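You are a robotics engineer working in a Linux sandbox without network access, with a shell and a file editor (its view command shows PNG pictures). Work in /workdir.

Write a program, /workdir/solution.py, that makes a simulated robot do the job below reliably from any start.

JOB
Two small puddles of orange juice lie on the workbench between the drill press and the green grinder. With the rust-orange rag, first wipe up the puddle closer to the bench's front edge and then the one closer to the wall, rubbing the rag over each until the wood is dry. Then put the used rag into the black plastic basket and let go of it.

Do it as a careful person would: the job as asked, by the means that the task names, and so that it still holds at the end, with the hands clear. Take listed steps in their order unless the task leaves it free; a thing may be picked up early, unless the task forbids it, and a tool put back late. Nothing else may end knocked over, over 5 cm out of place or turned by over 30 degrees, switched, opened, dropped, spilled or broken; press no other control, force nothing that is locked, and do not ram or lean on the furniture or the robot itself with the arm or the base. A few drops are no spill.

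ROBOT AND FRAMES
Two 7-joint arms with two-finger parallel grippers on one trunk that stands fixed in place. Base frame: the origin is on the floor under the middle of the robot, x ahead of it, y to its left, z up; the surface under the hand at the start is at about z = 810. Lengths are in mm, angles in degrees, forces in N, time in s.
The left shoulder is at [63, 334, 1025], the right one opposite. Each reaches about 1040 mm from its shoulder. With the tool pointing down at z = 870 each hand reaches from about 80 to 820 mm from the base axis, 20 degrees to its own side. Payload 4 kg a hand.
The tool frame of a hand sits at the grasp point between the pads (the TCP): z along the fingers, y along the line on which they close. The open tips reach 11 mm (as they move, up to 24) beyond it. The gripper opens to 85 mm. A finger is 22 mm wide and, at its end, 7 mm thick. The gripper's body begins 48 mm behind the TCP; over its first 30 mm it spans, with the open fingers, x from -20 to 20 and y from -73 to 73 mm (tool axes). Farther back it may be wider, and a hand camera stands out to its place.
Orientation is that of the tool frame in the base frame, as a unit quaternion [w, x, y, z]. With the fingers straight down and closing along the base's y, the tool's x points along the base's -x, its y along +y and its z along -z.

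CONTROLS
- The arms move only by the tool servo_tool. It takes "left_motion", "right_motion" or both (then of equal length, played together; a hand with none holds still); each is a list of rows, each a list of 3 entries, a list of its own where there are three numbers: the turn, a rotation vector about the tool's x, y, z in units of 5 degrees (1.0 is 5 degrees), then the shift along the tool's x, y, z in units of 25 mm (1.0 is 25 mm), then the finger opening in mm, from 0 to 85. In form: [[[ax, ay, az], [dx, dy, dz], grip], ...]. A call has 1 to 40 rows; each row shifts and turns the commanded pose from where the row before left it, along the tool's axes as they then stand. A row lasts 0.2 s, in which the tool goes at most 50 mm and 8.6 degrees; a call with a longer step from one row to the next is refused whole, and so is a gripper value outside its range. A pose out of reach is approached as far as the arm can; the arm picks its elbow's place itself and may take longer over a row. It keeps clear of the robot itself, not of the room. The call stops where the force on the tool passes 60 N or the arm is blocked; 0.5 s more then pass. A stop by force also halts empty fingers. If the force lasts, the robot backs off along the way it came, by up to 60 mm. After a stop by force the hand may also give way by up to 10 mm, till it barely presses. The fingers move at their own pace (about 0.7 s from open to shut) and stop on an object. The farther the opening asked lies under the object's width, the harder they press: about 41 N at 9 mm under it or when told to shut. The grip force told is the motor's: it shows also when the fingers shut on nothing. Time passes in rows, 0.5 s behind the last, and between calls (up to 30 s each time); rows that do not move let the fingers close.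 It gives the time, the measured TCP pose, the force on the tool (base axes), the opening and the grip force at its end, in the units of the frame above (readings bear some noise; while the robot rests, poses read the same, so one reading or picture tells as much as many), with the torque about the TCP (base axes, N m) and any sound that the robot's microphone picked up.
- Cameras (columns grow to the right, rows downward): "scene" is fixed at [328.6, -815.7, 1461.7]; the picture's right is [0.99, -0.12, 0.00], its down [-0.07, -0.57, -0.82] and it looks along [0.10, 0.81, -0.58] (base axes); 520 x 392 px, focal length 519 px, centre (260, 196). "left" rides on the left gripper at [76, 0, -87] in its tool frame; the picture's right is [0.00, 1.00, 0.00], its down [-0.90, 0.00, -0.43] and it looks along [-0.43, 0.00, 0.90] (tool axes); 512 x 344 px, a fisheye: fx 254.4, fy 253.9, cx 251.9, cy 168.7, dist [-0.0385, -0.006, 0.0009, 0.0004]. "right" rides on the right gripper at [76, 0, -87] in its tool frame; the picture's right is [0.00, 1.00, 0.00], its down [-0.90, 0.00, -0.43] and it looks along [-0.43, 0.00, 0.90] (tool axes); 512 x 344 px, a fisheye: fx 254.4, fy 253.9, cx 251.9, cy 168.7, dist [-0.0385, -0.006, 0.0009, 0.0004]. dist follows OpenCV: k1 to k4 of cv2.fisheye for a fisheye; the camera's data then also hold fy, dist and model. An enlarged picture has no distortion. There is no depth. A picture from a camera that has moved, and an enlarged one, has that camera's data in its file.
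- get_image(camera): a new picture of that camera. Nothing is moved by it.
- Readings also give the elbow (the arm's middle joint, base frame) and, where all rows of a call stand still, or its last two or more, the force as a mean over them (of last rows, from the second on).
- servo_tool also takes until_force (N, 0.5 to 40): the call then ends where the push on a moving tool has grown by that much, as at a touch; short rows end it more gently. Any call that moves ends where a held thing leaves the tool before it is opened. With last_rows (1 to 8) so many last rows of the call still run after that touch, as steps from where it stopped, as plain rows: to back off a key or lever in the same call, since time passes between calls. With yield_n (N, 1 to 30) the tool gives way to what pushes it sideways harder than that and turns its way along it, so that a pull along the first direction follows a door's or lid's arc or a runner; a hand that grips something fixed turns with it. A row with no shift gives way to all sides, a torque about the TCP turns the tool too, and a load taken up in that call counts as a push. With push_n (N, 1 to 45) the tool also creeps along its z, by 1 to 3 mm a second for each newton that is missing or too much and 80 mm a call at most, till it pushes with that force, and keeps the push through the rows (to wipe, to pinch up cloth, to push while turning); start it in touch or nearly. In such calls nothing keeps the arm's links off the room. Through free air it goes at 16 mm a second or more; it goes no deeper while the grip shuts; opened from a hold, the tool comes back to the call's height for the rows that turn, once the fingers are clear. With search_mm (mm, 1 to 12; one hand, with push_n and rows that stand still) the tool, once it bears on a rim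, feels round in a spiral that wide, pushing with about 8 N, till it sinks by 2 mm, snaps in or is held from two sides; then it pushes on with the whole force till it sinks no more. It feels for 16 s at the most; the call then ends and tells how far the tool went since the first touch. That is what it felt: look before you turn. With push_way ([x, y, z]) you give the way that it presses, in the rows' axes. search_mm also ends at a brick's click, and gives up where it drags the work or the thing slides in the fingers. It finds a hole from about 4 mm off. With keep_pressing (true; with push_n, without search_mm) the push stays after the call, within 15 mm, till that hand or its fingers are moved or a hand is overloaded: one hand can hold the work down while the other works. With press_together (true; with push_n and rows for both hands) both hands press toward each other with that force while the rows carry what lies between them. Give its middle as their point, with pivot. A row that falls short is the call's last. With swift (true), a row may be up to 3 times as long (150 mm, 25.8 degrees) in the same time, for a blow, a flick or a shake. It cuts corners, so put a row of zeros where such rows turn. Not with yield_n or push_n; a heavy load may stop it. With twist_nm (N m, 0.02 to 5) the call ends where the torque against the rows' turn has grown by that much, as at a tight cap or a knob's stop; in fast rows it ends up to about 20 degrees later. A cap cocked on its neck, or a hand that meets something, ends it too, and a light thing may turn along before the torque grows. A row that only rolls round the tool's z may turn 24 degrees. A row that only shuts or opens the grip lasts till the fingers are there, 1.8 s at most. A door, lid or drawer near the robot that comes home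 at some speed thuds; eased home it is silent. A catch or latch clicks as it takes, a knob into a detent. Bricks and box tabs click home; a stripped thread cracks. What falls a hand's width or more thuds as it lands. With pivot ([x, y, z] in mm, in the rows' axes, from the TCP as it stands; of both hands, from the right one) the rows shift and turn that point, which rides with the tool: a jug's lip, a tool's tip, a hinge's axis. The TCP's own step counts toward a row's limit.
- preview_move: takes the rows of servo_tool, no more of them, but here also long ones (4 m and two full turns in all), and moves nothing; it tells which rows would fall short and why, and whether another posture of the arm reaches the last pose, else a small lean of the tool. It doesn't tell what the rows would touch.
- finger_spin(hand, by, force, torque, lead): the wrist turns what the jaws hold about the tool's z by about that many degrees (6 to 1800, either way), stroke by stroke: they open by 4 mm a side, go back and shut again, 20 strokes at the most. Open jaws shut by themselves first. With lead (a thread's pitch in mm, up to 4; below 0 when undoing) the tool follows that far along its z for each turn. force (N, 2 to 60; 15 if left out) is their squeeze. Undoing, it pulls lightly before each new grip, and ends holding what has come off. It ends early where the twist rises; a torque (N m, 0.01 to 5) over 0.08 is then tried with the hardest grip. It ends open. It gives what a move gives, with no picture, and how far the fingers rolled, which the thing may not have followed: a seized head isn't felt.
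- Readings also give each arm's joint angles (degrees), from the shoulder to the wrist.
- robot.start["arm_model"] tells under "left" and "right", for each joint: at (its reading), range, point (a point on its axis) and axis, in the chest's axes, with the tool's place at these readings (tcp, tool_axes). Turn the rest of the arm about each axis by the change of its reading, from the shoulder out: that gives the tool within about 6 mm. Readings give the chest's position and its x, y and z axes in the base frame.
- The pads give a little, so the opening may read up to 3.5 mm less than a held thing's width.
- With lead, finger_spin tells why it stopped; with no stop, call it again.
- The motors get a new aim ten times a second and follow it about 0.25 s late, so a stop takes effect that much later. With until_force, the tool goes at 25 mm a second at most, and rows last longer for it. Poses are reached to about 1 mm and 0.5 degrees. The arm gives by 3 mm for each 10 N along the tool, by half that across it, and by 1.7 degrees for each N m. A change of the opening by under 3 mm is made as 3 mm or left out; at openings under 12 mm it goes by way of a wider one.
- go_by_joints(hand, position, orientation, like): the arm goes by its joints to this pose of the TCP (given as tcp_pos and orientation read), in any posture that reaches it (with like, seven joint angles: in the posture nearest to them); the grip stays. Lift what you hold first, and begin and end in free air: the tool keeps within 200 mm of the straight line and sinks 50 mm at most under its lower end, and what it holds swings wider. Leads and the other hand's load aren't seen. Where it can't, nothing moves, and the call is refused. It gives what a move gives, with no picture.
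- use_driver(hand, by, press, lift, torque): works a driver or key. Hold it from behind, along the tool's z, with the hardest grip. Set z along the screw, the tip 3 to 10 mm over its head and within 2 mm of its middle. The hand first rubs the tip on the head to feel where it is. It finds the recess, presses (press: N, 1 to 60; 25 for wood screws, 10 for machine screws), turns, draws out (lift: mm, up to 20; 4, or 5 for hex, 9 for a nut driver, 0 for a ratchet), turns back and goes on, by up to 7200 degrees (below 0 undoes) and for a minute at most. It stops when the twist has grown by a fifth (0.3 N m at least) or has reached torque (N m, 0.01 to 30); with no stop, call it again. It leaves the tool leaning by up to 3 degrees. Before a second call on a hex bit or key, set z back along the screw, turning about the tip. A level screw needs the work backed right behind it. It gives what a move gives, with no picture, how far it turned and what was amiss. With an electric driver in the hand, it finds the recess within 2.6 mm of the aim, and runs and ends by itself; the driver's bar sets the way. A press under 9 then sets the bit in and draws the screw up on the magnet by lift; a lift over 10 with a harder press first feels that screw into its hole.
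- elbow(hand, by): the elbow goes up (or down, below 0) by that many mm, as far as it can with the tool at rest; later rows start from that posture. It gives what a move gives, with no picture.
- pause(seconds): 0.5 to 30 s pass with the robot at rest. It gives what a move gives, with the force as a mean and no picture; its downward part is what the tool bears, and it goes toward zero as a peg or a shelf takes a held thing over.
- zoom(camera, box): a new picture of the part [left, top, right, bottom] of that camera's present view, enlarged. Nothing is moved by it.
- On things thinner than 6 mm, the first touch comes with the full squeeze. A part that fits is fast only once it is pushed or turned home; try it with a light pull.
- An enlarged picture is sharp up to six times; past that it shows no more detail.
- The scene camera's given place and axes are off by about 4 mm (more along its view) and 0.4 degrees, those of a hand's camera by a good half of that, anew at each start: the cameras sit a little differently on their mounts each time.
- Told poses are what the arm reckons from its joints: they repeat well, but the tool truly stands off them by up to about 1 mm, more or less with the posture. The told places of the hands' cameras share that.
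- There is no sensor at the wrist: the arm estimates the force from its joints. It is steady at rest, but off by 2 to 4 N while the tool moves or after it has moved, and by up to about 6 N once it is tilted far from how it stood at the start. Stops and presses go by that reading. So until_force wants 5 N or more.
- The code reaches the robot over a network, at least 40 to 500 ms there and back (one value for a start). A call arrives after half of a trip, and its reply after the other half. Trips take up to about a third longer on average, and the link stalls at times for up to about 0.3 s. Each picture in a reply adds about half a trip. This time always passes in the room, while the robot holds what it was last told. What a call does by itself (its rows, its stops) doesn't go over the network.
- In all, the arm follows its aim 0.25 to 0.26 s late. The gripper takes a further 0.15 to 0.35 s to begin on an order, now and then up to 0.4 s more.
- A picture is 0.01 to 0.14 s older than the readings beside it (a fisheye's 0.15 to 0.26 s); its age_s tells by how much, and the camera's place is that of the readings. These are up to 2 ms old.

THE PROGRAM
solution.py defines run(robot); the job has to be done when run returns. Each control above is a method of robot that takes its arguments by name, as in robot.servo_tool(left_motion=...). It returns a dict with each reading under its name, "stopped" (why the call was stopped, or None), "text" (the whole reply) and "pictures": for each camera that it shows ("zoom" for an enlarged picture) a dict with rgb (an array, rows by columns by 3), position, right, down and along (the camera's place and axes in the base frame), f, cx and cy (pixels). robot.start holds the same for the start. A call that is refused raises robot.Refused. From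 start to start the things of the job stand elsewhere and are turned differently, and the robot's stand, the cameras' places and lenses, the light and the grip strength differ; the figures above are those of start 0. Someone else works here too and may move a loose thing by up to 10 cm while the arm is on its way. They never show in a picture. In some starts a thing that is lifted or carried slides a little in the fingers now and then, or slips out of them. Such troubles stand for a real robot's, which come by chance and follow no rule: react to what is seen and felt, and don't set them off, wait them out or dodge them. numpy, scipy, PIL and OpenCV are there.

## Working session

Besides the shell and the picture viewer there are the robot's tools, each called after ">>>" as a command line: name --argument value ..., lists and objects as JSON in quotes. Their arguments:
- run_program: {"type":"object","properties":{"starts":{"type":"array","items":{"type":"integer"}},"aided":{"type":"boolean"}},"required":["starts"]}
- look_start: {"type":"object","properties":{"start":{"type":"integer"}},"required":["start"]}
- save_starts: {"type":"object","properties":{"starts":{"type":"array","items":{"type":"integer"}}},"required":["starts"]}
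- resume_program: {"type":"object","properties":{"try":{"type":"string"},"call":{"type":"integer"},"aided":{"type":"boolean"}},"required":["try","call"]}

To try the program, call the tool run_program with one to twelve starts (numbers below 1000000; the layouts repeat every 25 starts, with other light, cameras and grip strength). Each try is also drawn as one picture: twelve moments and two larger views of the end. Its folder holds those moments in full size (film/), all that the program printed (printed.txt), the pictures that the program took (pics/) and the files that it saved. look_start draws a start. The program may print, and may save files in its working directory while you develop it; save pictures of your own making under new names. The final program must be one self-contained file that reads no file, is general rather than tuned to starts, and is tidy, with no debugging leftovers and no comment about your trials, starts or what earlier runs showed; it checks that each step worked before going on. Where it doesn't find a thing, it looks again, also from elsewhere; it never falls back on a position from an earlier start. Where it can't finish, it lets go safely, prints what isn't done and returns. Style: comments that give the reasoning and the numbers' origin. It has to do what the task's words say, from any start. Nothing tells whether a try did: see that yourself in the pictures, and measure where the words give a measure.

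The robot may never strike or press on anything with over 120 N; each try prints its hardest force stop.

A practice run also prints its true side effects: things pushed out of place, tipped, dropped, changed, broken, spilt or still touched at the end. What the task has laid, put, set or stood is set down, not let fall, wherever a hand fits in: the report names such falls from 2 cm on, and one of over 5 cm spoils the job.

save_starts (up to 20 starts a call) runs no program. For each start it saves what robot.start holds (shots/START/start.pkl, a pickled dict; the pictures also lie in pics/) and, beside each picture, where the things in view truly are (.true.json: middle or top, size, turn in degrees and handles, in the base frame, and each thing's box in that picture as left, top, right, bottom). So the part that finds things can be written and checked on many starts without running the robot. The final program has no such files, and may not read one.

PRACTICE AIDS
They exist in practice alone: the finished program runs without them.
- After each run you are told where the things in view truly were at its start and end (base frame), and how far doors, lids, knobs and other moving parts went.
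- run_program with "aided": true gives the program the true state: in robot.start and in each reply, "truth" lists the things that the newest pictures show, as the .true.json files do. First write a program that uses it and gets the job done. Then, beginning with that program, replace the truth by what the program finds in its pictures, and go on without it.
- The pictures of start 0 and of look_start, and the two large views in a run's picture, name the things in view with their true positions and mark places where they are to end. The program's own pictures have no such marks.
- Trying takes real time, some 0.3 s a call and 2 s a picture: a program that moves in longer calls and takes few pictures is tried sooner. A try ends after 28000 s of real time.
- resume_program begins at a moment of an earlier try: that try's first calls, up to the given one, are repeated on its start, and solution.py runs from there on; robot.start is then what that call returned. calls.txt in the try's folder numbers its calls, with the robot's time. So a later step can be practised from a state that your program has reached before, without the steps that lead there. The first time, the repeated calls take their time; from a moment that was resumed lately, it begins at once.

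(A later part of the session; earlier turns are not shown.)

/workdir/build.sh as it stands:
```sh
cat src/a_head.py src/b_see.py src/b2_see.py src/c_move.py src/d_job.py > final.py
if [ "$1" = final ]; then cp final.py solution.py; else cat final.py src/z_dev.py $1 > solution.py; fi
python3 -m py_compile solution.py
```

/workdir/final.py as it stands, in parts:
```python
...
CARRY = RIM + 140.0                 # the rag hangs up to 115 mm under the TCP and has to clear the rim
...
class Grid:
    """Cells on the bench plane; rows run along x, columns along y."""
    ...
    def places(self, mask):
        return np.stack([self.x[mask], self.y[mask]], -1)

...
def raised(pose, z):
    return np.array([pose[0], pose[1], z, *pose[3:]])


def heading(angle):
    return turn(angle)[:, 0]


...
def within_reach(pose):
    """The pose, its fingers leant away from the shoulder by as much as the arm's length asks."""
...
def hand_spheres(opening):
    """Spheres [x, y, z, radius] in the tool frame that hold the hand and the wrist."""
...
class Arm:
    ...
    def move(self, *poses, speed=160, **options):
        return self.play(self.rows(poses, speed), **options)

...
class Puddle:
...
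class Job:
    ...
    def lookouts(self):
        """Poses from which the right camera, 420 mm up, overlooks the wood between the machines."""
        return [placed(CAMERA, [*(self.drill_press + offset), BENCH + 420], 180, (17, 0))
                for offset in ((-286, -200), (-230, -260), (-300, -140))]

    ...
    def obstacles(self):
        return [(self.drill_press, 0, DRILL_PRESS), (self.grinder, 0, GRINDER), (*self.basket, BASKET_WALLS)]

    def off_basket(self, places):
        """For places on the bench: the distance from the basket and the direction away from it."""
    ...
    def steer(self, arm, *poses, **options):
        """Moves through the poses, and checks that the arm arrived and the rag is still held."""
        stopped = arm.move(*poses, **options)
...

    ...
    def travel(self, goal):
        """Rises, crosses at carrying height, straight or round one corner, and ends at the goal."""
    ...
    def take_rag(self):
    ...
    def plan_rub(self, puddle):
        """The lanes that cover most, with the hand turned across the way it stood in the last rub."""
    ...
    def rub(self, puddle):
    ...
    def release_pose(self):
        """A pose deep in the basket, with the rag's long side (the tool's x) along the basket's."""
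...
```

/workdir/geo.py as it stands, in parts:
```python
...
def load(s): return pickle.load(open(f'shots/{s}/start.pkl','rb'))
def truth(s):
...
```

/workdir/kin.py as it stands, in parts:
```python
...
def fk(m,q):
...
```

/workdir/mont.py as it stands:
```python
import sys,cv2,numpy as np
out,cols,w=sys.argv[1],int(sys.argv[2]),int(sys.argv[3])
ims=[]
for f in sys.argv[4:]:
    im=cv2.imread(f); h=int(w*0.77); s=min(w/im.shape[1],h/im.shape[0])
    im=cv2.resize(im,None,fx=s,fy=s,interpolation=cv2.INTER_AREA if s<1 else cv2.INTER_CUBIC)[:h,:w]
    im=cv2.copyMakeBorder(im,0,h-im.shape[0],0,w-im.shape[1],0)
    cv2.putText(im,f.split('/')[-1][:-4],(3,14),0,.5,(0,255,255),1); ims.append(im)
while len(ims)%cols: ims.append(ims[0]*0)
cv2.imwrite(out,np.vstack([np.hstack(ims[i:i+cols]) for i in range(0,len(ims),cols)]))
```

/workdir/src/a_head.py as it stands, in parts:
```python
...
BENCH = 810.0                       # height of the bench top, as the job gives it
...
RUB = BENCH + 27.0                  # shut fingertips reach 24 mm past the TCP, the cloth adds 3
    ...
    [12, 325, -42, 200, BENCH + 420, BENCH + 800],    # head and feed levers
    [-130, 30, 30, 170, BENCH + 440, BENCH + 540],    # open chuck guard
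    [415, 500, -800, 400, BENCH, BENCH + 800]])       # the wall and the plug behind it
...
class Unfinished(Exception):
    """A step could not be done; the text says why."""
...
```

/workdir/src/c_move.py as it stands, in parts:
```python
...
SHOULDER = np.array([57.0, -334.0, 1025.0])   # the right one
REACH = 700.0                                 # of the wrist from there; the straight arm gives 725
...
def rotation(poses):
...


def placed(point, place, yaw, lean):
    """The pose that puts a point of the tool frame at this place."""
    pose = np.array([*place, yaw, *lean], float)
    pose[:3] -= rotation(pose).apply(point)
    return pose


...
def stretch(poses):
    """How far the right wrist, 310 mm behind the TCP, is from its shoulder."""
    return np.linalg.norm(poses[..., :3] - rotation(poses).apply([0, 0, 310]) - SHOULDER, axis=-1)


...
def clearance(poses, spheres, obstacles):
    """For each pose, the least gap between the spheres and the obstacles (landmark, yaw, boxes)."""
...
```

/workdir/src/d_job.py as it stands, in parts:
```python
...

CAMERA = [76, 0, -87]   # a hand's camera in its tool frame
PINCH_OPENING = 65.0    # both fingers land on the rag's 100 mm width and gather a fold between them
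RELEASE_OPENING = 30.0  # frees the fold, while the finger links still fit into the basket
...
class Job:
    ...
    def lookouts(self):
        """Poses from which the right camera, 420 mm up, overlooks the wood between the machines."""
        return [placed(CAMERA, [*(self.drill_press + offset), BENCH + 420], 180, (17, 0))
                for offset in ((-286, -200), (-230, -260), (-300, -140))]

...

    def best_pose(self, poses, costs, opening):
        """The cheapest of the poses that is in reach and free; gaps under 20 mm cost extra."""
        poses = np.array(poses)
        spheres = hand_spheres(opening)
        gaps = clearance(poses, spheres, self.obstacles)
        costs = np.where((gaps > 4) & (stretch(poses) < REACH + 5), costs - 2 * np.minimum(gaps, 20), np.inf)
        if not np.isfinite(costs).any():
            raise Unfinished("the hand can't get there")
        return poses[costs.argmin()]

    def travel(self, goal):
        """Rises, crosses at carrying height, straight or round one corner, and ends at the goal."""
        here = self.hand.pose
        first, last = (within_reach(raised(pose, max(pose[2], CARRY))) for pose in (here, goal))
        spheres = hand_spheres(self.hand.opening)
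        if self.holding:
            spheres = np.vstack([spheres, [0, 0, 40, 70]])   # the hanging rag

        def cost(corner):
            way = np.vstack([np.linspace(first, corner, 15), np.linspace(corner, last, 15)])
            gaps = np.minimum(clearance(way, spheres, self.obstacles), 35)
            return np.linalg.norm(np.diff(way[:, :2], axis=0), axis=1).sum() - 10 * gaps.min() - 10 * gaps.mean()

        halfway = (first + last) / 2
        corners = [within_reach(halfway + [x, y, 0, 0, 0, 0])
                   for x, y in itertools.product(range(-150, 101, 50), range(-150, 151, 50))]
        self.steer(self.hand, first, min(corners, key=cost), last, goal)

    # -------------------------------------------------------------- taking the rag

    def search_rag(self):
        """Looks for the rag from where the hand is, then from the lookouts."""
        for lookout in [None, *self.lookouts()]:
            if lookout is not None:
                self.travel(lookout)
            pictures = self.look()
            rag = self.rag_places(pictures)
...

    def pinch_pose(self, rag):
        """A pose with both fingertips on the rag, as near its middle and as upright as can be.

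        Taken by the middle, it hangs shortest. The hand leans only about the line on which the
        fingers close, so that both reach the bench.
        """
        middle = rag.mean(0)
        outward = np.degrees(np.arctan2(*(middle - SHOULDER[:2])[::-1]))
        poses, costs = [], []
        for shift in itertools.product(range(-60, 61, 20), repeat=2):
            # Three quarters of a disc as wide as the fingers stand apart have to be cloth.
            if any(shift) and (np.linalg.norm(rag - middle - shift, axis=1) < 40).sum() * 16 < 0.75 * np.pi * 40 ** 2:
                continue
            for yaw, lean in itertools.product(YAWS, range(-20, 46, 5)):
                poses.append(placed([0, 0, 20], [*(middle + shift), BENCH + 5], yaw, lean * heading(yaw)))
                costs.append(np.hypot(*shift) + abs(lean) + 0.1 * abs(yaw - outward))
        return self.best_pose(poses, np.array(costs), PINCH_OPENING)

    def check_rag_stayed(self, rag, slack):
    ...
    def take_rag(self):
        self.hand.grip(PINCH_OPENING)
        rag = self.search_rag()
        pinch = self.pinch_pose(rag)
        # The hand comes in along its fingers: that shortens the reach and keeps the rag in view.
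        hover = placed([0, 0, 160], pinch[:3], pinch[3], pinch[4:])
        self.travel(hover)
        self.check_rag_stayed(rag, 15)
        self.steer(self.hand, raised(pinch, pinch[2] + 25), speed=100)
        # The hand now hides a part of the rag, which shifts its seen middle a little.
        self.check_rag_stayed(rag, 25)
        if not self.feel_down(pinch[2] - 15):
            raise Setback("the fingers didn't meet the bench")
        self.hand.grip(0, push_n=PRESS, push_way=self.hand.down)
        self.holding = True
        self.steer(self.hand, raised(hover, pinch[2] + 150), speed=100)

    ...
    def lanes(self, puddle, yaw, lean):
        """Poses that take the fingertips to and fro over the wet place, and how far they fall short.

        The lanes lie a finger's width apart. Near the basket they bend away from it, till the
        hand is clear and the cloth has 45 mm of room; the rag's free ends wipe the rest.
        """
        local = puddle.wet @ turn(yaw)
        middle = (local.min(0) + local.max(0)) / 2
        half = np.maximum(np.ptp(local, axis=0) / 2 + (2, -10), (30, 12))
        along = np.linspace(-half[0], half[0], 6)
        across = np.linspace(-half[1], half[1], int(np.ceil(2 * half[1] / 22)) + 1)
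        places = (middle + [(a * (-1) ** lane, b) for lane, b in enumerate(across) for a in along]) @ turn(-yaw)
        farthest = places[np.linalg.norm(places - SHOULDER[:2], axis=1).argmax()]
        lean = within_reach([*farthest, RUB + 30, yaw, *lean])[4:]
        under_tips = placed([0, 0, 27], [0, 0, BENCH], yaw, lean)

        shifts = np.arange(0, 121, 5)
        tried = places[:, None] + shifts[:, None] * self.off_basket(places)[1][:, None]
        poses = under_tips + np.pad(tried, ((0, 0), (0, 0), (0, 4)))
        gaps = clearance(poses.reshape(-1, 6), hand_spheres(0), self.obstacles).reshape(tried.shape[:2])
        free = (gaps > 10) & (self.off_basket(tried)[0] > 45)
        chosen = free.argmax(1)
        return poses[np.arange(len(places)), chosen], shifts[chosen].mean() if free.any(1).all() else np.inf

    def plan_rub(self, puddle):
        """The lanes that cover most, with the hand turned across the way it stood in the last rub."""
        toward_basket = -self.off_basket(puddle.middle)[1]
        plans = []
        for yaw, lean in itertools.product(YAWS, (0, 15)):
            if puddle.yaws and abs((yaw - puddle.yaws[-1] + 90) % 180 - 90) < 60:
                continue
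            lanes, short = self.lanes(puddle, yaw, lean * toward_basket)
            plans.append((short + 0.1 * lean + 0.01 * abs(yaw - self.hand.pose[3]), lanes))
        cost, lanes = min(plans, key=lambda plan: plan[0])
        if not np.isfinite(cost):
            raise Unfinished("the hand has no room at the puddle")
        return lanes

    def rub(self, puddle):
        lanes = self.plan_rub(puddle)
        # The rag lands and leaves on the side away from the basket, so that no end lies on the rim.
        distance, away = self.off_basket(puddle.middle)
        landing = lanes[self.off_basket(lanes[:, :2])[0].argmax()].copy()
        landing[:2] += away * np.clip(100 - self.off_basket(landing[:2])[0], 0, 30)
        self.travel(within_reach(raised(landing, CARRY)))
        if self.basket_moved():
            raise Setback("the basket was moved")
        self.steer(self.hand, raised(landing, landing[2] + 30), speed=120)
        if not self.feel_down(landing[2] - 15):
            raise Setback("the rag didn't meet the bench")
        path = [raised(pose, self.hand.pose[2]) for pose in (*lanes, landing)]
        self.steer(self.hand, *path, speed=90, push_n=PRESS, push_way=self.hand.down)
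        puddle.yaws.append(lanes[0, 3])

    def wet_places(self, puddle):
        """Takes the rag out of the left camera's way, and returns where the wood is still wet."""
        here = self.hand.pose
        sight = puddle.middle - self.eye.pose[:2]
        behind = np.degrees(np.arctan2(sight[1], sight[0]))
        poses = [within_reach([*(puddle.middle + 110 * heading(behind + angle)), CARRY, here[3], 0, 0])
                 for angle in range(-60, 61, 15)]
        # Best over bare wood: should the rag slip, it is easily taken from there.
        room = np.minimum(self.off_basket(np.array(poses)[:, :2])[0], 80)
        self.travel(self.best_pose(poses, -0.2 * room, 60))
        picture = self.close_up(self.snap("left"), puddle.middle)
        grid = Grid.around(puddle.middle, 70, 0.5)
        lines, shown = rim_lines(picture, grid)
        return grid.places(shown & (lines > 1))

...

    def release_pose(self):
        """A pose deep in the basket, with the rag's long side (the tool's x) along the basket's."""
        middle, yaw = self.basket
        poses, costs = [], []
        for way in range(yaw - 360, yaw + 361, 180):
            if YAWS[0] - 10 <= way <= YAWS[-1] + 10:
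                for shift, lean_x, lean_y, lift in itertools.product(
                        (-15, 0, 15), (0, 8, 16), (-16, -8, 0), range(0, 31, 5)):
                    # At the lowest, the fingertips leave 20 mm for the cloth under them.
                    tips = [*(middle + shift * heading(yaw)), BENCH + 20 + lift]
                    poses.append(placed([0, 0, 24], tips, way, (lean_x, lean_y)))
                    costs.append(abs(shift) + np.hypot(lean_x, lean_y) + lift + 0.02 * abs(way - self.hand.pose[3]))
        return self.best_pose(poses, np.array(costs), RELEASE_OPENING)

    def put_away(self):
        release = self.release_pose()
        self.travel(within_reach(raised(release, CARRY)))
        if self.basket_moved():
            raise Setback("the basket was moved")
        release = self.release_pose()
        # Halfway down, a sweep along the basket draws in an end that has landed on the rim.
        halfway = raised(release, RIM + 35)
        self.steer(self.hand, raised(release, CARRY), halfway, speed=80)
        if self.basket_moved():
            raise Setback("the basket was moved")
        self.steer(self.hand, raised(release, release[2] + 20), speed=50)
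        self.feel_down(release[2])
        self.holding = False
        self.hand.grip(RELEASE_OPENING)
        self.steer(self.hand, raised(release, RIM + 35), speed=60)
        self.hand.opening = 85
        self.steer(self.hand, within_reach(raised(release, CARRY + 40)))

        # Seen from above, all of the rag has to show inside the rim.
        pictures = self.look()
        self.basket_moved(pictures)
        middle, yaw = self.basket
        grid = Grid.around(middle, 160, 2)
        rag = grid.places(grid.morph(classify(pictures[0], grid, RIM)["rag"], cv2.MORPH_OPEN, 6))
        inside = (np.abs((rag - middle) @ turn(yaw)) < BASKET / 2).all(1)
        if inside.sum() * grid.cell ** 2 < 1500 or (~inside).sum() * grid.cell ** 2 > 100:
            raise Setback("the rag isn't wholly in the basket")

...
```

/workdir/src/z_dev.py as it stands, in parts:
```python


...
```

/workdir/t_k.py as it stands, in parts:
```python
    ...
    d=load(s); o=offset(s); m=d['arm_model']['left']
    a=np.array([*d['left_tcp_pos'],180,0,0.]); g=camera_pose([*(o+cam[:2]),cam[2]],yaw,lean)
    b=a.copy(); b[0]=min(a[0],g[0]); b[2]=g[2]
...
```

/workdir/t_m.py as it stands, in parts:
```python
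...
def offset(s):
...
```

```bash
cd /workdir; cat > t_plan.py <<'E'
import sys,time
from kin import fk,track,offset
from geo import load,truth
exec(open('final.py').read())
np.set_printoptions(linewidth=200,suppress=True)
class Mock:
    def __init__(s,d): s.start=d; s.r=dict(d); s.path=[]; s.t=0
    def servo_tool(s,right_motion=None,left_motion=None,**o):
        side='right' if right_motion else 'left'; r=dict(s.r)
        p=np.array(r[side+'_tcp_pos'],float); R=Rotation.from_quat(np.roll(r[side+'_orientation'],-1))
        for a,d,g in right_motion or left_motion:
            a=np.array(a)*5; assert np.linalg.norm(d)*25<=50 and (np.linalg.norm(a)<=8.6 or np.abs(a[:2]).max()<1e-6 and abs(a[2])<=24),(a,d)
            p=p+R.apply(np.array(d)*25); R=R*Rotation.from_rotvec(a,degrees=True); s.t+=.2
            if side=='right': s.path.append((p,R))
        r[side+'_tcp_pos']=p; r[side+'_orientation']=np.roll(R.as_quat(),1); r['stopped']=None; r[side+'_gripper_width']=max(g,3); s.r=r; s.t+=.8
        return r
r0=lambda v:np.round(v).astype(int).tolist()
for s in map(int,sys.argv[1:]):
    d=load(s); o=offset(s); T=truth(s); m=Mock(d); j=Job(m); t0=time.time()
    j.drill_press=o+(502,130); j.grinder=o+(518,-298); B=T['plastic basket']; j.basket=(np.array(B['centre'][:2]),int(B['yaw'])%180)
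    ring=np.array([heading(a) for a in range(0,360,5)])
    j.puddles=[Puddle(o+(368,70)+ring*(41,36)),Puddle(o+(548,-47)+ring*(40,37))]
    j.basket_moved=lambda *a:False; j.check_rag_stayed=lambda *a:None
    g=Grid(o+(670,-102),o+(870,-2),4); j.search_rag=lambda:g.places(g.x>0)
    def fd(z): j.hand.move(raised(j.hand.pose,z+15),speed=25); out.append(r0(j.hand.pose-np.pad(o,(0,4)))); return True
    j.feel_down=fd; out=[]
    j.steer(j.hand,j.lookouts()[0]); j.take_rag(); sh=[]
    for p in j.puddles:
        for k in range(2):
            L=j.plan_rub(p); sh.append(r0(j.off_basket(L[:,:2])[0].min()-j.off_basket(p.outline)[0].min())); j.rub(p)
    rel=j.release_pose(); j.travel(within_reach(raised(rel,CARRY))); j.steer(j.hand,raised(rel,CARRY),rel)
    P=np.array([p for p,_ in m.path]); Rs=Rotation.concatenate([R for _,R in m.path])
    # joints along the way
    q=np.array(d['right_joint angles'],float); am=d['arm_model']['right']; Q=[];E=[]
    for p,R in m.path[::2]:
        for _ in range(3):
            t,Rr,Pp,A=fk(am,q); J=np.vstack([np.cross(A,t-Pp).T/300,A.T]); e=np.r_[(p-t)/300,(R*Rr.inv()).as_rotvec()]
            q=q+np.degrees(J.T@np.linalg.solve(J@J.T+1e-3*np.eye(6),e))
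        Q.append(q)
    Q=np.array(Q)
    sp=hand_spheres(30); C=P[:,None]+sp[:,:3]@Rs.as_matrix().transpose(0,2,1); gm=[]
    for lm,yaw,boxes in j.obstacles[:2]:
        loc=np.dstack([C[...,:2]-lm,C[...,2]]); gm.append(min((np.linalg.norm(loc-np.clip(loc,b[::2],b[1::2]),axis=-1)-sp[:,3]).min() for b in boxes))
    print(s,r0(o),'pinch',out[0],'rubs',[x[3:] for x in out[1:]],sh,'rel',r0(rel-np.pad(j.basket[0],(0,4))),'gap',r0(gm),'j7',r0([Q[:,6].min(),Q[:,6].max()]),'j6',r0(Q[:,5].max()),'%.0fs'%m.t)
E
time python3 t_plan.py $(seq 0 24)
```

```text
0 [0, 0] pinch [763, -55, 834, 15, 14, 4] rubs [[15, 0, 0], [-45, 0, 0], [-45, 0, 0], [-105, 0, 0]] [-2, -10, 9, -8] rel [0, 0, 854, 77, 0, 0] gap [-15, 16] j7 [-143, 141] j6 96 90s
1 [50, 100] pinch [759, -59, 832, 30, 26, 15] rubs [[30, 0, 0], [-30, 0, 0], [-30, 5, 3], [30, 5, 4]] [-9, -8, -11, -8] rel [0, 0, 854, 89, 0, 0] gap [2, 79] j7 [-83, 140] j6 90 92s
2 [100, 50] pinch [757, -57, 831, 15, 34, 9] rubs [[15, 0, 0], [-45, 0, 0], [-45, 7, 4], [15, 9, 5]] [0, -13, -12, -10] rel [0, 0, 854, 1, 0, 0] gap [-3, 103] j7 [-99, 143] j6 89 90s
3 [100, 0] pinch [758, -57, 832, 15, 29, 8] rubs [[15, 0, 0], [-45, 0, 0], [-45, 4, 2], [-105, 5, 3]] [-6, -7, 3, -13] rel [0, 0, 854, -54, 0, 0] gap [-15, 21] j7 [-137, 141] j6 96 90s
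4 [0, 100] pinch [762, -57, 834, 30, 17, 10] rubs [[30, 0, 0], [-30, 0, 0], [-30, 0, 0], [-90, 0, 0]] [-10, -7, 6, -10] rel [0, 0, 854, 87, 0, 0] gap [-5, 7] j7 [-125, 140] j6 96 93s
5 [50, 0] pinch [760, -56, 833, 15, 24, 6] rubs [[15, 0, 0], [-45, 0, 0], [-45, 0, 0], [-105, 0, 0]] [-4, -11, 10, -10] rel [0, 0, 854, -97, 0, 0] gap [-15, 40] j7 [-140, 138] j6 94 89s
6 [0, 50] pinch [762, -57, 834, 30, 17, 10] rubs [[30, 0, 0], [-30, 0, 0], [-15, 1, -14], [-75, 0, 0]] [-8, -9, 24, 17] rel [0, 0, 854, 1, 0, 0] gap [-35, 42] j7 [-100, 139] j6 99 88s
7 [100, 0] pinch [758, -57, 832, 15, 29, 8] rubs [[15, 0, 0], [-45, 0, 0], [-45, 4, 2], [-105, 5, 3]] [-10, 0, 5, -12] rel [0, 0, 854, -39, 0, 0] gap [-15, 37] j7 [-136, 146] j6 94 89s
8 [50, 50] pinch [761, -58, 833, 30, 22, 12] rubs [[30, 0, 0], [-30, 0, 0], [-30, 0, 0], [-90, 2, 1]] [-3, -12, 3, -9] rel [0, 0, 854, 11, 0, 0] gap [-9, 32] j7 [-129, 142] j6 95 91s
9 [50, 50] pinch [761, -58, 833, 30, 22, 12] rubs [[30, 0, 0], [-30, 0, 0], [-30, 0, 0], [-90, 2, 1]] [-8, -6, 1, -10] rel [0, 0, 854, -73, 0, 0] gap [-9, 22] j7 [-127, 146] j6 94 90s
10 [50, 0] pinch [760, -56, 833, 15, 24, 6] rubs [[15, 0, 0], [-45, 0, 0], [-45, 0, 0], [-105, 0, 0]] [10, -13, -4, -7] rel [0, 0, 854, -71, 0, 0] gap [-15, 42] j7 [-140, 138] j6 97 89s
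11 [50, 50] pinch [761, -58, 833, 30, 22, 12] rubs [[30, 0, 0], [-30, 0, 0], [-30, 0, 0], [-90, 2, 1]] [-8, -7, -1, -9] rel [0, 0, 854, -89, 0, 0] gap [-9, 48] j7 [-119, 144] j6 94 90s
12 [50, 0] pinch [760, -56, 833, 15, 24, 6] rubs [[-15, -5, -14], [-105, 0, 0], [-90, 0, 0], [-15, 0, 0]] [16, 4, 11, -3] rel [0, 0, 854, 72, 0, 0] gap [-51, 110] j7 [-156, 146] j6 98 91s
13 [50, 50] pinch [761, -58, 833, 30, 22, 12] rubs [[30, 0, 0], [-30, 0, 0], [-30, 0, 0], [-90, 2, 1]] [-11, -6, 0, -9] rel [0, 0, 854, -96, 0, 0] gap [-9, 40] j7 [-129, 142] j6 95 90s
14 [100, 100] pinch [757, -60, 830, 30, 35, 20] rubs [[45, 1, 2], [120, 1, 2], [120, 10, 7], [60, 12, 8]] [7, 6, -11, -5] rel [0, 0, 854, 78, 0, 0] gap [11, 73] j7 [-13, 142] j6 91 92s
15 [50, 50] pinch [761, -58, 833, 30, 22, 13] rubs [[30, 0, 0], [-30, 0, 0], [-30, 0, 0], [-90, 2, 1]] [-6, -11, 9, -12] rel [-7, 0, 853, 6, 16, 0] gap [-9, 9] j7 [-124, 145] j6 94 90s
16 [50, 0] pinch [760, -56, 833, 15, 24, 6] rubs [[15, 0, 0], [-45, 0, 0], [-45, 0, 0], [-105, 0, 0]] [3, -12, 7, -10] rel [0, 0, 854, 52, 0, 0] gap [-15, 45] j7 [-141, 136] j6 94 90s
17 [50, 50] pinch [761, -58, 833, 30, 22, 12] rubs [[30, 0, 0], [-30, 0, 0], [-30, 0, 0], [-90, 2, 1]] [-13, 9, 7, -12] rel [0, 0, 854, -34, 0, 0] gap [-9, 56] j7 [-129, 142] j6 95 90s
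18 [0, 100] pinch [762, -57, 834, 30, 17, 10] rubs [[30, 0, 0], [-30, 0, 0], [-30, 0, 0], [-90, 0, 0]] [-11, -3, 8, -11] rel [-3, 0, 879, 63, 8, 0] gap [-5, 18] j7 [-136, 133] j6 96 91s
19 [50, 0] pinch [760, -56, 833, 15, 24, 6] rubs [[15, 0, 0], [-45, 0, 0], [-45, 0, 0], [-105, 0, 0]] [5, -12, 9, -10] rel [0, 0, 854, 49, 0, 0] gap [-15, 66] j7 [-120, 148] j6 96 90s
20 [50, 50] pinch [761, -58, 833, 30, 22, 13] rubs [[30, 0, 0], [-30, 0, 0], [-30, 0, 0], [30, 0, 0]] [-13, 5, 10, -12] rel [0, 0, 854, 157, 0, 0] gap [-9, 29] j7 [-76, 139] j6 96 91s
21 [50, 50] pinch [761, -58, 833, 30, 22, 13] rubs [[30, 0, 0], [-30, 0, 0], [-30, 0, 0], [-90, 2, 1]] [-2, -11, 4, -11] rel [-3, 0, 854, 14, 8, 0] gap [-9, 10] j7 [-125, 136] j6 94 90s
22 [50, 100] pinch [759, -59, 832, 30, 26, 15] rubs [[-90, 0, 0], [-30, 5, -10], [-30, 5, 3], [-90, 5, 4]] [8, 14, -12, 2] rel [0, 0, 854, -81, 0, 0] gap [13, 104] j7 [-135, 140] j6 94 90s
23 [0, 0] pinch [763, -55, 834, 15, 14, 4] rubs [[15, 0, 0], [-45, 0, 0], [-45, 0, 0], [-105, 0, 0]] [-12, 0, 10, -10] rel [0, 0, 854, -31, 0, 0] gap [-15, 76] j7 [-123, 140] j6 99 87s
24 [0, 0] pinch [763, -55, 834, 15, 14, 4] rubs [[15, 0, 0], [75, 0, 0], [60, 0, 0], [0, 0, 0]] [7, -12, -8, -6] rel [0, 0, 854, -79, 0, 0] gap [-7, 63] j7 [-122, 144] j6 99 91s
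real	0m47.554s
user	0m47.359s
sys	0m0.236s
```

```bash
cd /workdir; python3 - <<'E'
s=open('src/d_job.py').read()
a=s.index('    def best_pose'); b=s.index('    # -------------------------------------------------------------- taking')
s=s[:a]+'''    def gaps(self, ways, opening):
        """The hand's clearance at each pose of an array of poses."""
        ways = np.asarray(ways)
        return clearance(ways.reshape(-1, 6), hand_spheres(opening), self.obstacles).reshape(ways.shape[:-1])

    def best_way(self, ways, costs, opening):
        """The cheapest of the ways (lists of poses) that is free; gaps under 20 mm cost extra."""
        gaps = self.gaps(ways, opening).min(1)
        if not (gaps > 3).any():
            raise Unfinished("the hand has no room there")
        return ways[np.where(gaps > 3, costs - 2 * np.minimum(gaps, 20), np.inf).argmin()]

    def above(self, pose):
        """The pose at carrying height, leant so that the wrist passes the drill press's overhang."""
        leans = np.array(list(itertools.product((-8, 0, 8, 16), repeat=2)))
        tops = [within_reach(raised(pose, max(pose[2], CARRY)) + [0, 0, 0, 0, *lean]) for lean in leans]
        gaps = self.gaps([np.linspace(pose, top, 7)[1:] for top in tops], self.hand.opening)
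        return tops[(np.linalg.norm(leans, axis=1) - np.minimum(gaps, 30).sum(1)).argmin()]

    def travel(self, goal):
        """Rises, crosses at carrying height, straight or round one corner, and ends at the goal."""
        first, last = self.above(self.hand.pose), self.above(goal)
        spheres = hand_spheres(self.hand.opening)
        if self.holding:
            spheres = np.vstack([spheres, [0, 0, 40, 70]])   # the hanging rag

        def cost(corner):
            way = np.vstack([np.linspace(first, corner, 15), np.linspace(corner, last, 15)])
            gaps = np.minimum(clearance(way, spheres, self.obstacles), 35)
            return np.linalg.norm(np.diff(way[:, :2], axis=0), axis=1).sum() - 10 * (gaps.min() + gaps.mean())

        corners = [within_reach((first + last) / 2 + [x, y, 0, 0, 0, 0])
                   for x, y in itertools.product(range(-150, 101, 50), range(-150, 151, 50))]
        self.steer(self.hand, first, min(corners, key=cost), last, goal)

'''+s[b:]
s=s.replace('''    def pinch_pose(self, rag):
        """A pose with both fingertips on the rag, as near its middle and as upright as can be.

        Taken by the middle, it hangs shortest. The hand leans only about the line on which the
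        fingers close, so that both reach the bench.
        """''','''    def plan_pinch(self, rag):
        """A pose before the rag, and one with the fingertips on it, as near its middle as can be.

        Taken by the middle, it hangs shortest. The hand leans only about the line on which the
        fingers close, so that both reach the bench. It comes in along its fingers, which shortens
        the reach and keeps the rag in view.
        """''')
s=s.replace('''        poses, costs = [], []
        for shift in itertools.product(range(-60, 61, 20), repeat=2):
            # Three quarters of a disc as wide as the fingers stand apart have to be cloth.
            if any(shift) and (np.linalg.norm(rag - middle - shift, axis=1) < 40).sum() * 16 < 0.75 * np.pi * 40 ** 2:
                continue
            for yaw, lean in itertools.product(YAWS, range(-20, 46, 5)):
                poses.append(placed([0, 0, 20], [*(middle + shift), BENCH + 5], yaw, lean * heading(yaw)))
                costs.append(np.hypot(*shift) + abs(lean) + 0.1 * abs(yaw - outward))
        return self.best_pose(poses, np.array(costs), PINCH_OPENING)
''','''        spots = middle + np.array(list(itertools.product(range(-60, 61, 20), repeat=2)))
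        cloth = np.array([(np.linalg.norm(rag - spot, axis=1) < 40).sum() for spot in spots])
        tips = np.array([[*spot, BENCH + 5, yaw, *(lean * heading(yaw))] for spot in spots[cloth > 0.85 * cloth.max()]
                         for yaw in YAWS for lean in range(-20, 46, 5)])
        ways = np.stack([backed(tips, 180), backed(tips, 20)], 1)
        costs = (np.linalg.norm(tips[:, :2] - middle, axis=1) + np.linalg.norm(tips[:, 4:], axis=1)
                 + 0.1 * np.abs(tips[:, 3] - outward))
        reached = stretch(ways).max(1) < REACH + 10
        if not reached.any():
            raise Unfinished("the rag is out of reach")
        return self.best_way(ways[reached], costs[reached], PINCH_OPENING)
''')
s=s.replace('''        pinch = self.pinch_pose(rag)
        # The hand comes in along its fingers: that shortens the reach and keeps the rag in view.
        hover = placed([0, 0, 160], pinch[:3], pinch[3], pinch[4:])
''','''        hover, pinch = self.plan_pinch(rag)
''')
s=s.replace("under_tips = placed([0, 0, 27], [0, 0, BENCH], yaw, lean)","under_tips = backed([0, 0, BENCH, yaw, *lean], RUB - BENCH)")
s=s.replace('''        gaps = clearance(poses.reshape(-1, 6), hand_spheres(0), self.obstacles).reshape(tried.shape[:2])
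        free = (gaps > 10) &''','''        free = (self.gaps(poses, 0) > 10) &''')
s=s.replace("% 180 - 90) < 60:","% 180 - 90) < 70:")
s=s.replace("self.travel(within_reach(raised(landing, CARRY)))","self.travel(self.above(landing))")
s=s.replace('''        poses = [within_reach([*(puddle.middle + 110 * heading(behind + angle)), CARRY, here[3], 0, 0])
                 for angle in range(-60, 61, 15)]
        # Best over bare wood: should the rag slip, it is easily taken from there.
        room = np.minimum(self.off_basket(np.array(poses)[:, :2])[0], 80)
        self.travel(self.best_pose(poses, -0.2 * room, 60))
''','''        poses = np.array([within_reach([*(puddle.middle + 110 * heading(behind + angle)), CARRY, here[3], 0, 0])
                          for angle in range(-60, 61, 15)])
        # Best over bare wood: should the rag slip, it is easily taken from there.
        room = np.minimum(self.off_basket(poses[:, :2])[0], 80)
        self.travel(poses[(0.2 * room + np.minimum(self.gaps(poses, 0), 40)).argmax()])
''')
a=s.index('    def release_pose'); b=s.index('    def put_away')
s=s[:a]+'''    def release_pose(self):
        """A pose deep in the basket, with the rag's long side (the tool's x) along the basket's."""
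        middle, yaw = self.basket
        yaws = [way for way in range(yaw - 360, yaw + 361, 180) if YAWS[0] - 10 <= way <= YAWS[-1] + 10]
        ways, costs = [], []
        for way, shift, lean_x, lean_y, lift in itertools.product(
                yaws, (-15, 0, 15), (0, 8, 16), (-16, -8, 0), range(0, 31, 5)):
            # At the lowest, the fingertips leave 20 mm for the cloth under them.
            pose = backed([*(middle + shift * heading(yaw)), BENCH + 20 + lift, way, lean_x, lean_y], 24)
            ways.append(np.linspace(pose, raised(pose, CARRY), 5))
            costs.append(abs(shift) + np.hypot(lean_x, lean_y) + 2 * lift + 0.02 * abs(way - self.hand.pose[3]))
        return self.best_way(ways, np.array(costs), RELEASE_OPENING)[0]

'''+s[b:]
s=s.replace("self.travel(within_reach(raised(release, CARRY)))","self.travel(self.above(release))")
s=s.replace('''        here = self.hand.pose
        if here[2] < CARRY - 60:
            self.hand.move(within_reach(raised(here, CARRY - 50)), speed=100)
''','''        if self.hand.pose[2] < CARRY - 60:
            self.hand.move(self.above(self.hand.pose), speed=100)
''')
s=s.replace("CAMERA = [76, 0, -87]   # a hand's camera in its tool frame\n","")
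s=s.replace("placed(CAMERA, ","camera_pose(")
open('src/d_job.py','w').write(s)
s=open('src/c_move.py').read()
s=s.replace('''def placed(point, place, yaw, lean):
    """The pose that puts a point of the tool frame at this place."""
    pose = np.array([*place, yaw, *lean], float)
    pose[:3] -= rotation(pose).apply(point)
    return pose
''','''def camera_pose(place, yaw, lean):
    """The pose that puts the hand's camera, at [76, 0, -87] in the tool frame, at this place."""
    pose = np.array([*place, yaw, *lean], float)
    pose[:3] -= rotation(pose).apply([76, 0, -87])
    return pose


def backed(poses, distance):
    """The poses, drawn back along the fingers by this distance."""
    poses = np.array(poses, float)
    flat = poses.reshape(-1, 6)
    flat[:, :3] -= rotation(flat).apply([0, 0, distance])
    return poses
''')
s=s.replace("poses[..., :3] - rotation(poses).apply([0, 0, 310]) - SHOULDER","backed(poses, 310)[..., :3] - SHOULDER")
open('src/c_move.py','w').write(s)
E
sh build.sh; time python3 t_plan.py 0 3 6 12 14 15 18 21 22 24
```

```text
0 [0, 0] pinch [763, -55, 834, 15, 14, 4] rubs [[15, 0, 0], [-60, 0, 0], [-60, 0, 0], [15, 0, 0]] [-2, -13, 1, -12] rel [0, 0, 854, 77, 0, 0] gap [9, 16] j7 [-130, 141] j6 97 90s
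3 [100, 0] pinch [758, -57, 832, 15, 29, 8] rubs [[15, 0, 0], [-60, 0, 0], [-60, 2, 1], [15, 4, 2]] [-6, -12, 5, -12] rel [0, 0, 854, -54, 0, 0] gap [9, 21] j7 [-115, 141] j6 96 91s
6 [0, 50] pinch [764, -57, 834, 30, 13, 8] rubs [[30, 0, 0], [-45, 0, 0], [-15, 1, -14], [-105, 0, 0]] [-8, -13, 24, 17] rel [0, 0, 854, 1, 0, 0] gap [-15, 42] j7 [-129, 139] j6 98 91s
12 [50, 0] pinch [761, -56, 834, 15, 19, 5] rubs [[-15, -5, -14], [-105, 0, 0], [-90, 0, 0], [-15, 0, 0]] [16, 4, 11, -3] rel [0, 0, 854, 72, 0, 0] gap [-35, 110] j7 [-156, 146] j6 93 92s
14 [100, 100] pinch [758, -60, 831, 30, 30, 17] rubs [[45, 1, 2], [120, 1, 2], [120, 10, 7], [45, 12, 7]] [7, 6, -11, -11] rel [0, 0, 854, 78, 0, 0] gap [17, 91] j7 [-15, 142] j6 91 91s
15 [50, 50] pinch [761, -58, 833, 30, 22, 13] rubs [[30, 0, 0], [-45, 0, 0], [-45, 0, 0], [30, 0, 0]] [-6, -13, 7, -11] rel [-7, 0, 853, 6, 16, 0] gap [12, 9] j7 [-106, 145] j6 94 91s
18 [0, 100] pinch [762, -57, 834, 30, 17, 10] rubs [[30, 0, 0], [-45, 0, 0], [-45, 0, 0], [30, 0, 0]] [-11, -11, -2, -12] rel [-3, 0, 869, 63, 8, 0] gap [12, 18] j7 [-120, 133] j6 96 92s
21 [50, 50] pinch [761, -58, 833, 30, 22, 13] rubs [[30, 0, 0], [-45, 0, 0], [-45, 0, 0], [30, 0, 0]] [-2, -13, 10, -8] rel [-3, 0, 854, 14, 8, 0] gap [12, 10] j7 [-107, 136] j6 89 91s
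22 [50, 100] pinch [759, -59, 832, 30, 26, 15] rubs [[-90, 0, 0], [-15, 6, -9], [-15, 5, 3], [-90, 5, 4]] [8, 20, -12, 2] rel [0, 0, 854, -81, 0, 0] gap [23, 104] j7 [-132, 140] j6 92 90s
24 [0, 0] pinch [763, -55, 834, 15, 14, 4] rubs [[15, 0, 0], [-60, 0, 0], [-75, 0, 0], [0, 0, 0]] [7, -11, 7, -6] rel [0, 0, 854, -79, 0, 0] gap [9, 63] j7 [-130, 144] j6 97 91s
real	0m19.029s
user	0m18.659s
sys	0m0.126s
```

```bash
cd /workdir; python3 - <<'E'
import json,glob
seen=set()
for f in sorted(glob.glob('shots/*/pics/000_*.true.json')):
    s=int(f.split('/')[1])
    for t in json.load(open(f))['things']:
        if ('drill' in t['name'] or 'guard' in t['name']) and s in (0,23,24) and (t['name']) not in seen:
            seen.add(t['name']); print(f,json.dumps(t)[:1500])
E
python3 mont.py view/a.png 3 600 runs/008_start{24,0,18}/pics/0*_scene.png
```

```text
shots/0/pics/000_left.true.json {"name": "drill press chuck", "centre": [590.0, 230.0, 1207.0], "moves": "turns", "axis": [0.0, 0.0, -1.0], "pivot": [590.0, 230.0, 1210.0], "now": 0.0, "shut_open": [0.0, 360.0]}
shots/23/pics/000_left.true.json {"name": "drill press guard", "centre": [456.0, 230.0, 1300.0], "handles": [[389.0, 230.0, 1306.0]], "moves": "turns", "axis": [0.0, 1.0, 0.0], "pivot": [531.0, 230.0, 1305.0], "now": 85.0, "shut_open": [0.0, 85.0], "box": [389, 338, 485, 399]}
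shots/23/pics/000_left.true.json {"name": "drill press quill", "centre": [590.0, 230.0, 1307.0], "moves": "slides", "axis": [0.0, 0.0, -1.0], "now": -0.0, "shut_open": [0.0, 70.0]}
shots/23/pics/000_left.true.json {"name": "drill press feed lever", "centre": [640.0, 126.0, 1370.0], "handles": [[593.0, 105.0, 1523.0]], "moves": "turns", "axis": [0.0, -1.0, 0.0], "pivot": [640.0, 230.0, 1370.0], "now": -0.0, "shut_open": [0.0, 120.0]}
```

View /workdir/view/a.png

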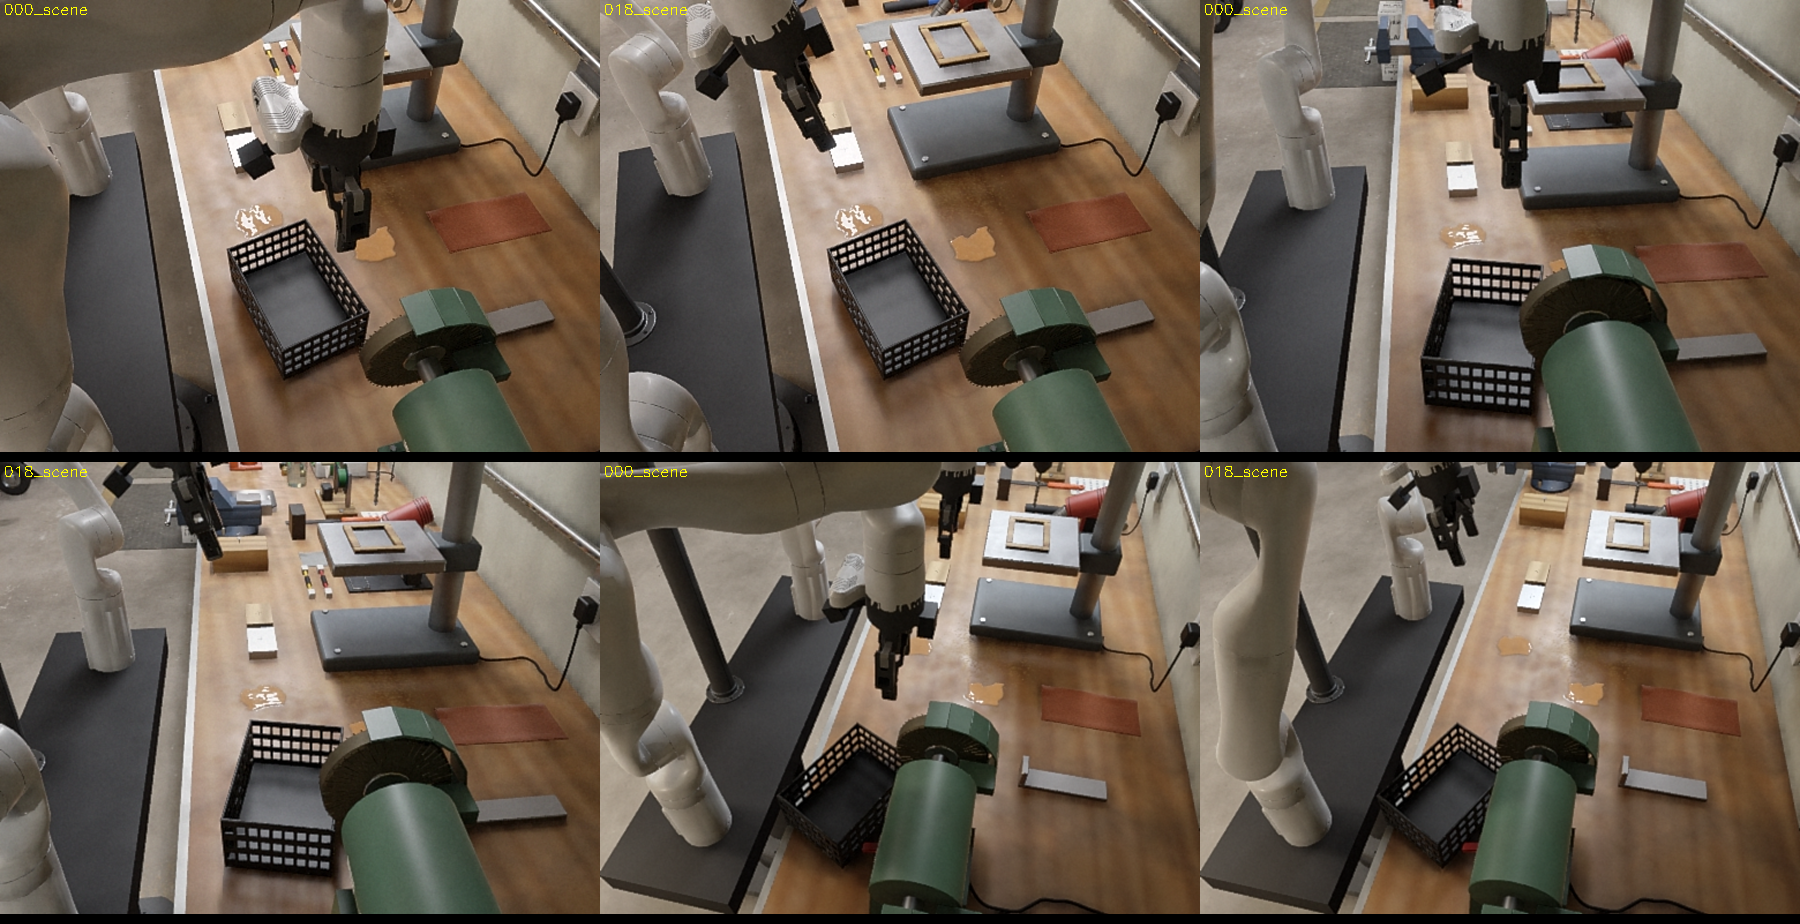

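```bash
cd /workdir; python3 - <<'E'
s=open('src/d_job.py').read()
a=s.index('    def rub(self'); b=s.index('        self.travel(self.above(landing))')
s=s[:a]+'''    def plan_landing(self, puddle, start):
        """A pose at the puddle's edge where the rag can come down and go up clear of the basket's rim."""
        poses = np.array([within_reach([*(puddle.middle + 45 * heading(angle)), RUB, start[3], 0, 0])
                          for angle in range(0, 360, 20)])
        gaps = self.gaps([np.linspace(pose, raised(pose, CARRY), 5) for pose in poses], 0).min(1)
        room = np.minimum(self.off_basket(poses[:, :2])[0], 110) + 2 * np.minimum(gaps, 20)
        return poses[(room - 0.05 * np.linalg.norm(poses[:, :2] - start[:2], axis=1)).argmax()]

    def rub(self, puddle):
        lanes = self.plan_rub(puddle)
        landing = self.plan_landing(puddle, lanes[0])
'''+s[b:]
open('src/d_job.py','w').write(s)
s=open('src/a_head.py').read()
s=s.replace("[-130, 30, 30, 170, BENCH + 440, BENCH + 540]","[-122, 30, 38, 162, BENCH + 435, BENCH + 510]")
open('src/a_head.py','w').write(s)
E
sh build.sh; time python3 t_plan.py 0 3 6 12 14 22 24
```

```text
0 [0, 0] pinch [763, -55, 834, 15, 14, 4] rubs [[15, 0, 0], [-60, 0, 0], [-60, 0, 0], [15, 0, 0]] [-2, -13, 1, -12] rel [0, 0, 854, 77, 0, 0] gap [28, 16] j7 [-129, 141] j6 88 87s
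3 [100, 0] pinch [758, -57, 832, 15, 29, 8] rubs [[15, 0, 0], [-60, 0, 0], [-60, 0, 0], [15, 0, 0]] [-6, -12, 5, -12] rel [0, 0, 854, -54, 0, 0] gap [28, 21] j7 [-116, 141] j6 96 87s
6 [0, 50] pinch [764, -57, 834, 30, 13, 8] rubs [[30, 0, 0], [-45, 0, 0], [-15, 0, 0], [-105, 0, 0]] [-8, -13, 24, 17] rel [0, 0, 854, 1, 0, 0] gap [26, 42] j7 [-130, 139] j6 98 88s
12 [50, 0] pinch [761, -56, 834, 15, 19, 5] rubs [[-15, 0, 0], [-105, 0, 0], [-90, 0, 0], [-15, 0, 0]] [16, 4, 11, -3] rel [0, 0, 854, 72, 0, 0] gap [10, 111] j7 [-157, 146] j6 93 88s
14 [100, 100] pinch [758, -60, 831, 30, 30, 17] rubs [[45, 0, 0], [120, 1, 2], [120, 9, 5], [45, 0, 0]] [7, 6, -11, -11] rel [0, 0, 854, 78, 0, 0] gap [29, 91] j7 [-14, 142] j6 91 89s
22 [50, 100] pinch [759, -59, 832, 30, 26, 15] rubs [[-90, 0, 0], [-15, 0, 0], [-15, 0, 0], [-90, 0, 0]] [8, 20, -12, 2] rel [0, 0, 854, -81, 0, 0] gap [26, 104] j7 [-135, 140] j6 97 87s
24 [0, 0] pinch [763, -55, 834, 15, 14, 4] rubs [[15, 0, 0], [-60, 0, 0], [-75, 0, 0], [0, 0, 0]] [7, -11, 7, -6] rel [0, 0, 854, -79, 0, 0] gap [28, 63] j7 [-128, 144] j6 90 87s
real	0m14.104s
user	0m13.606s
sys	0m0.111s
```

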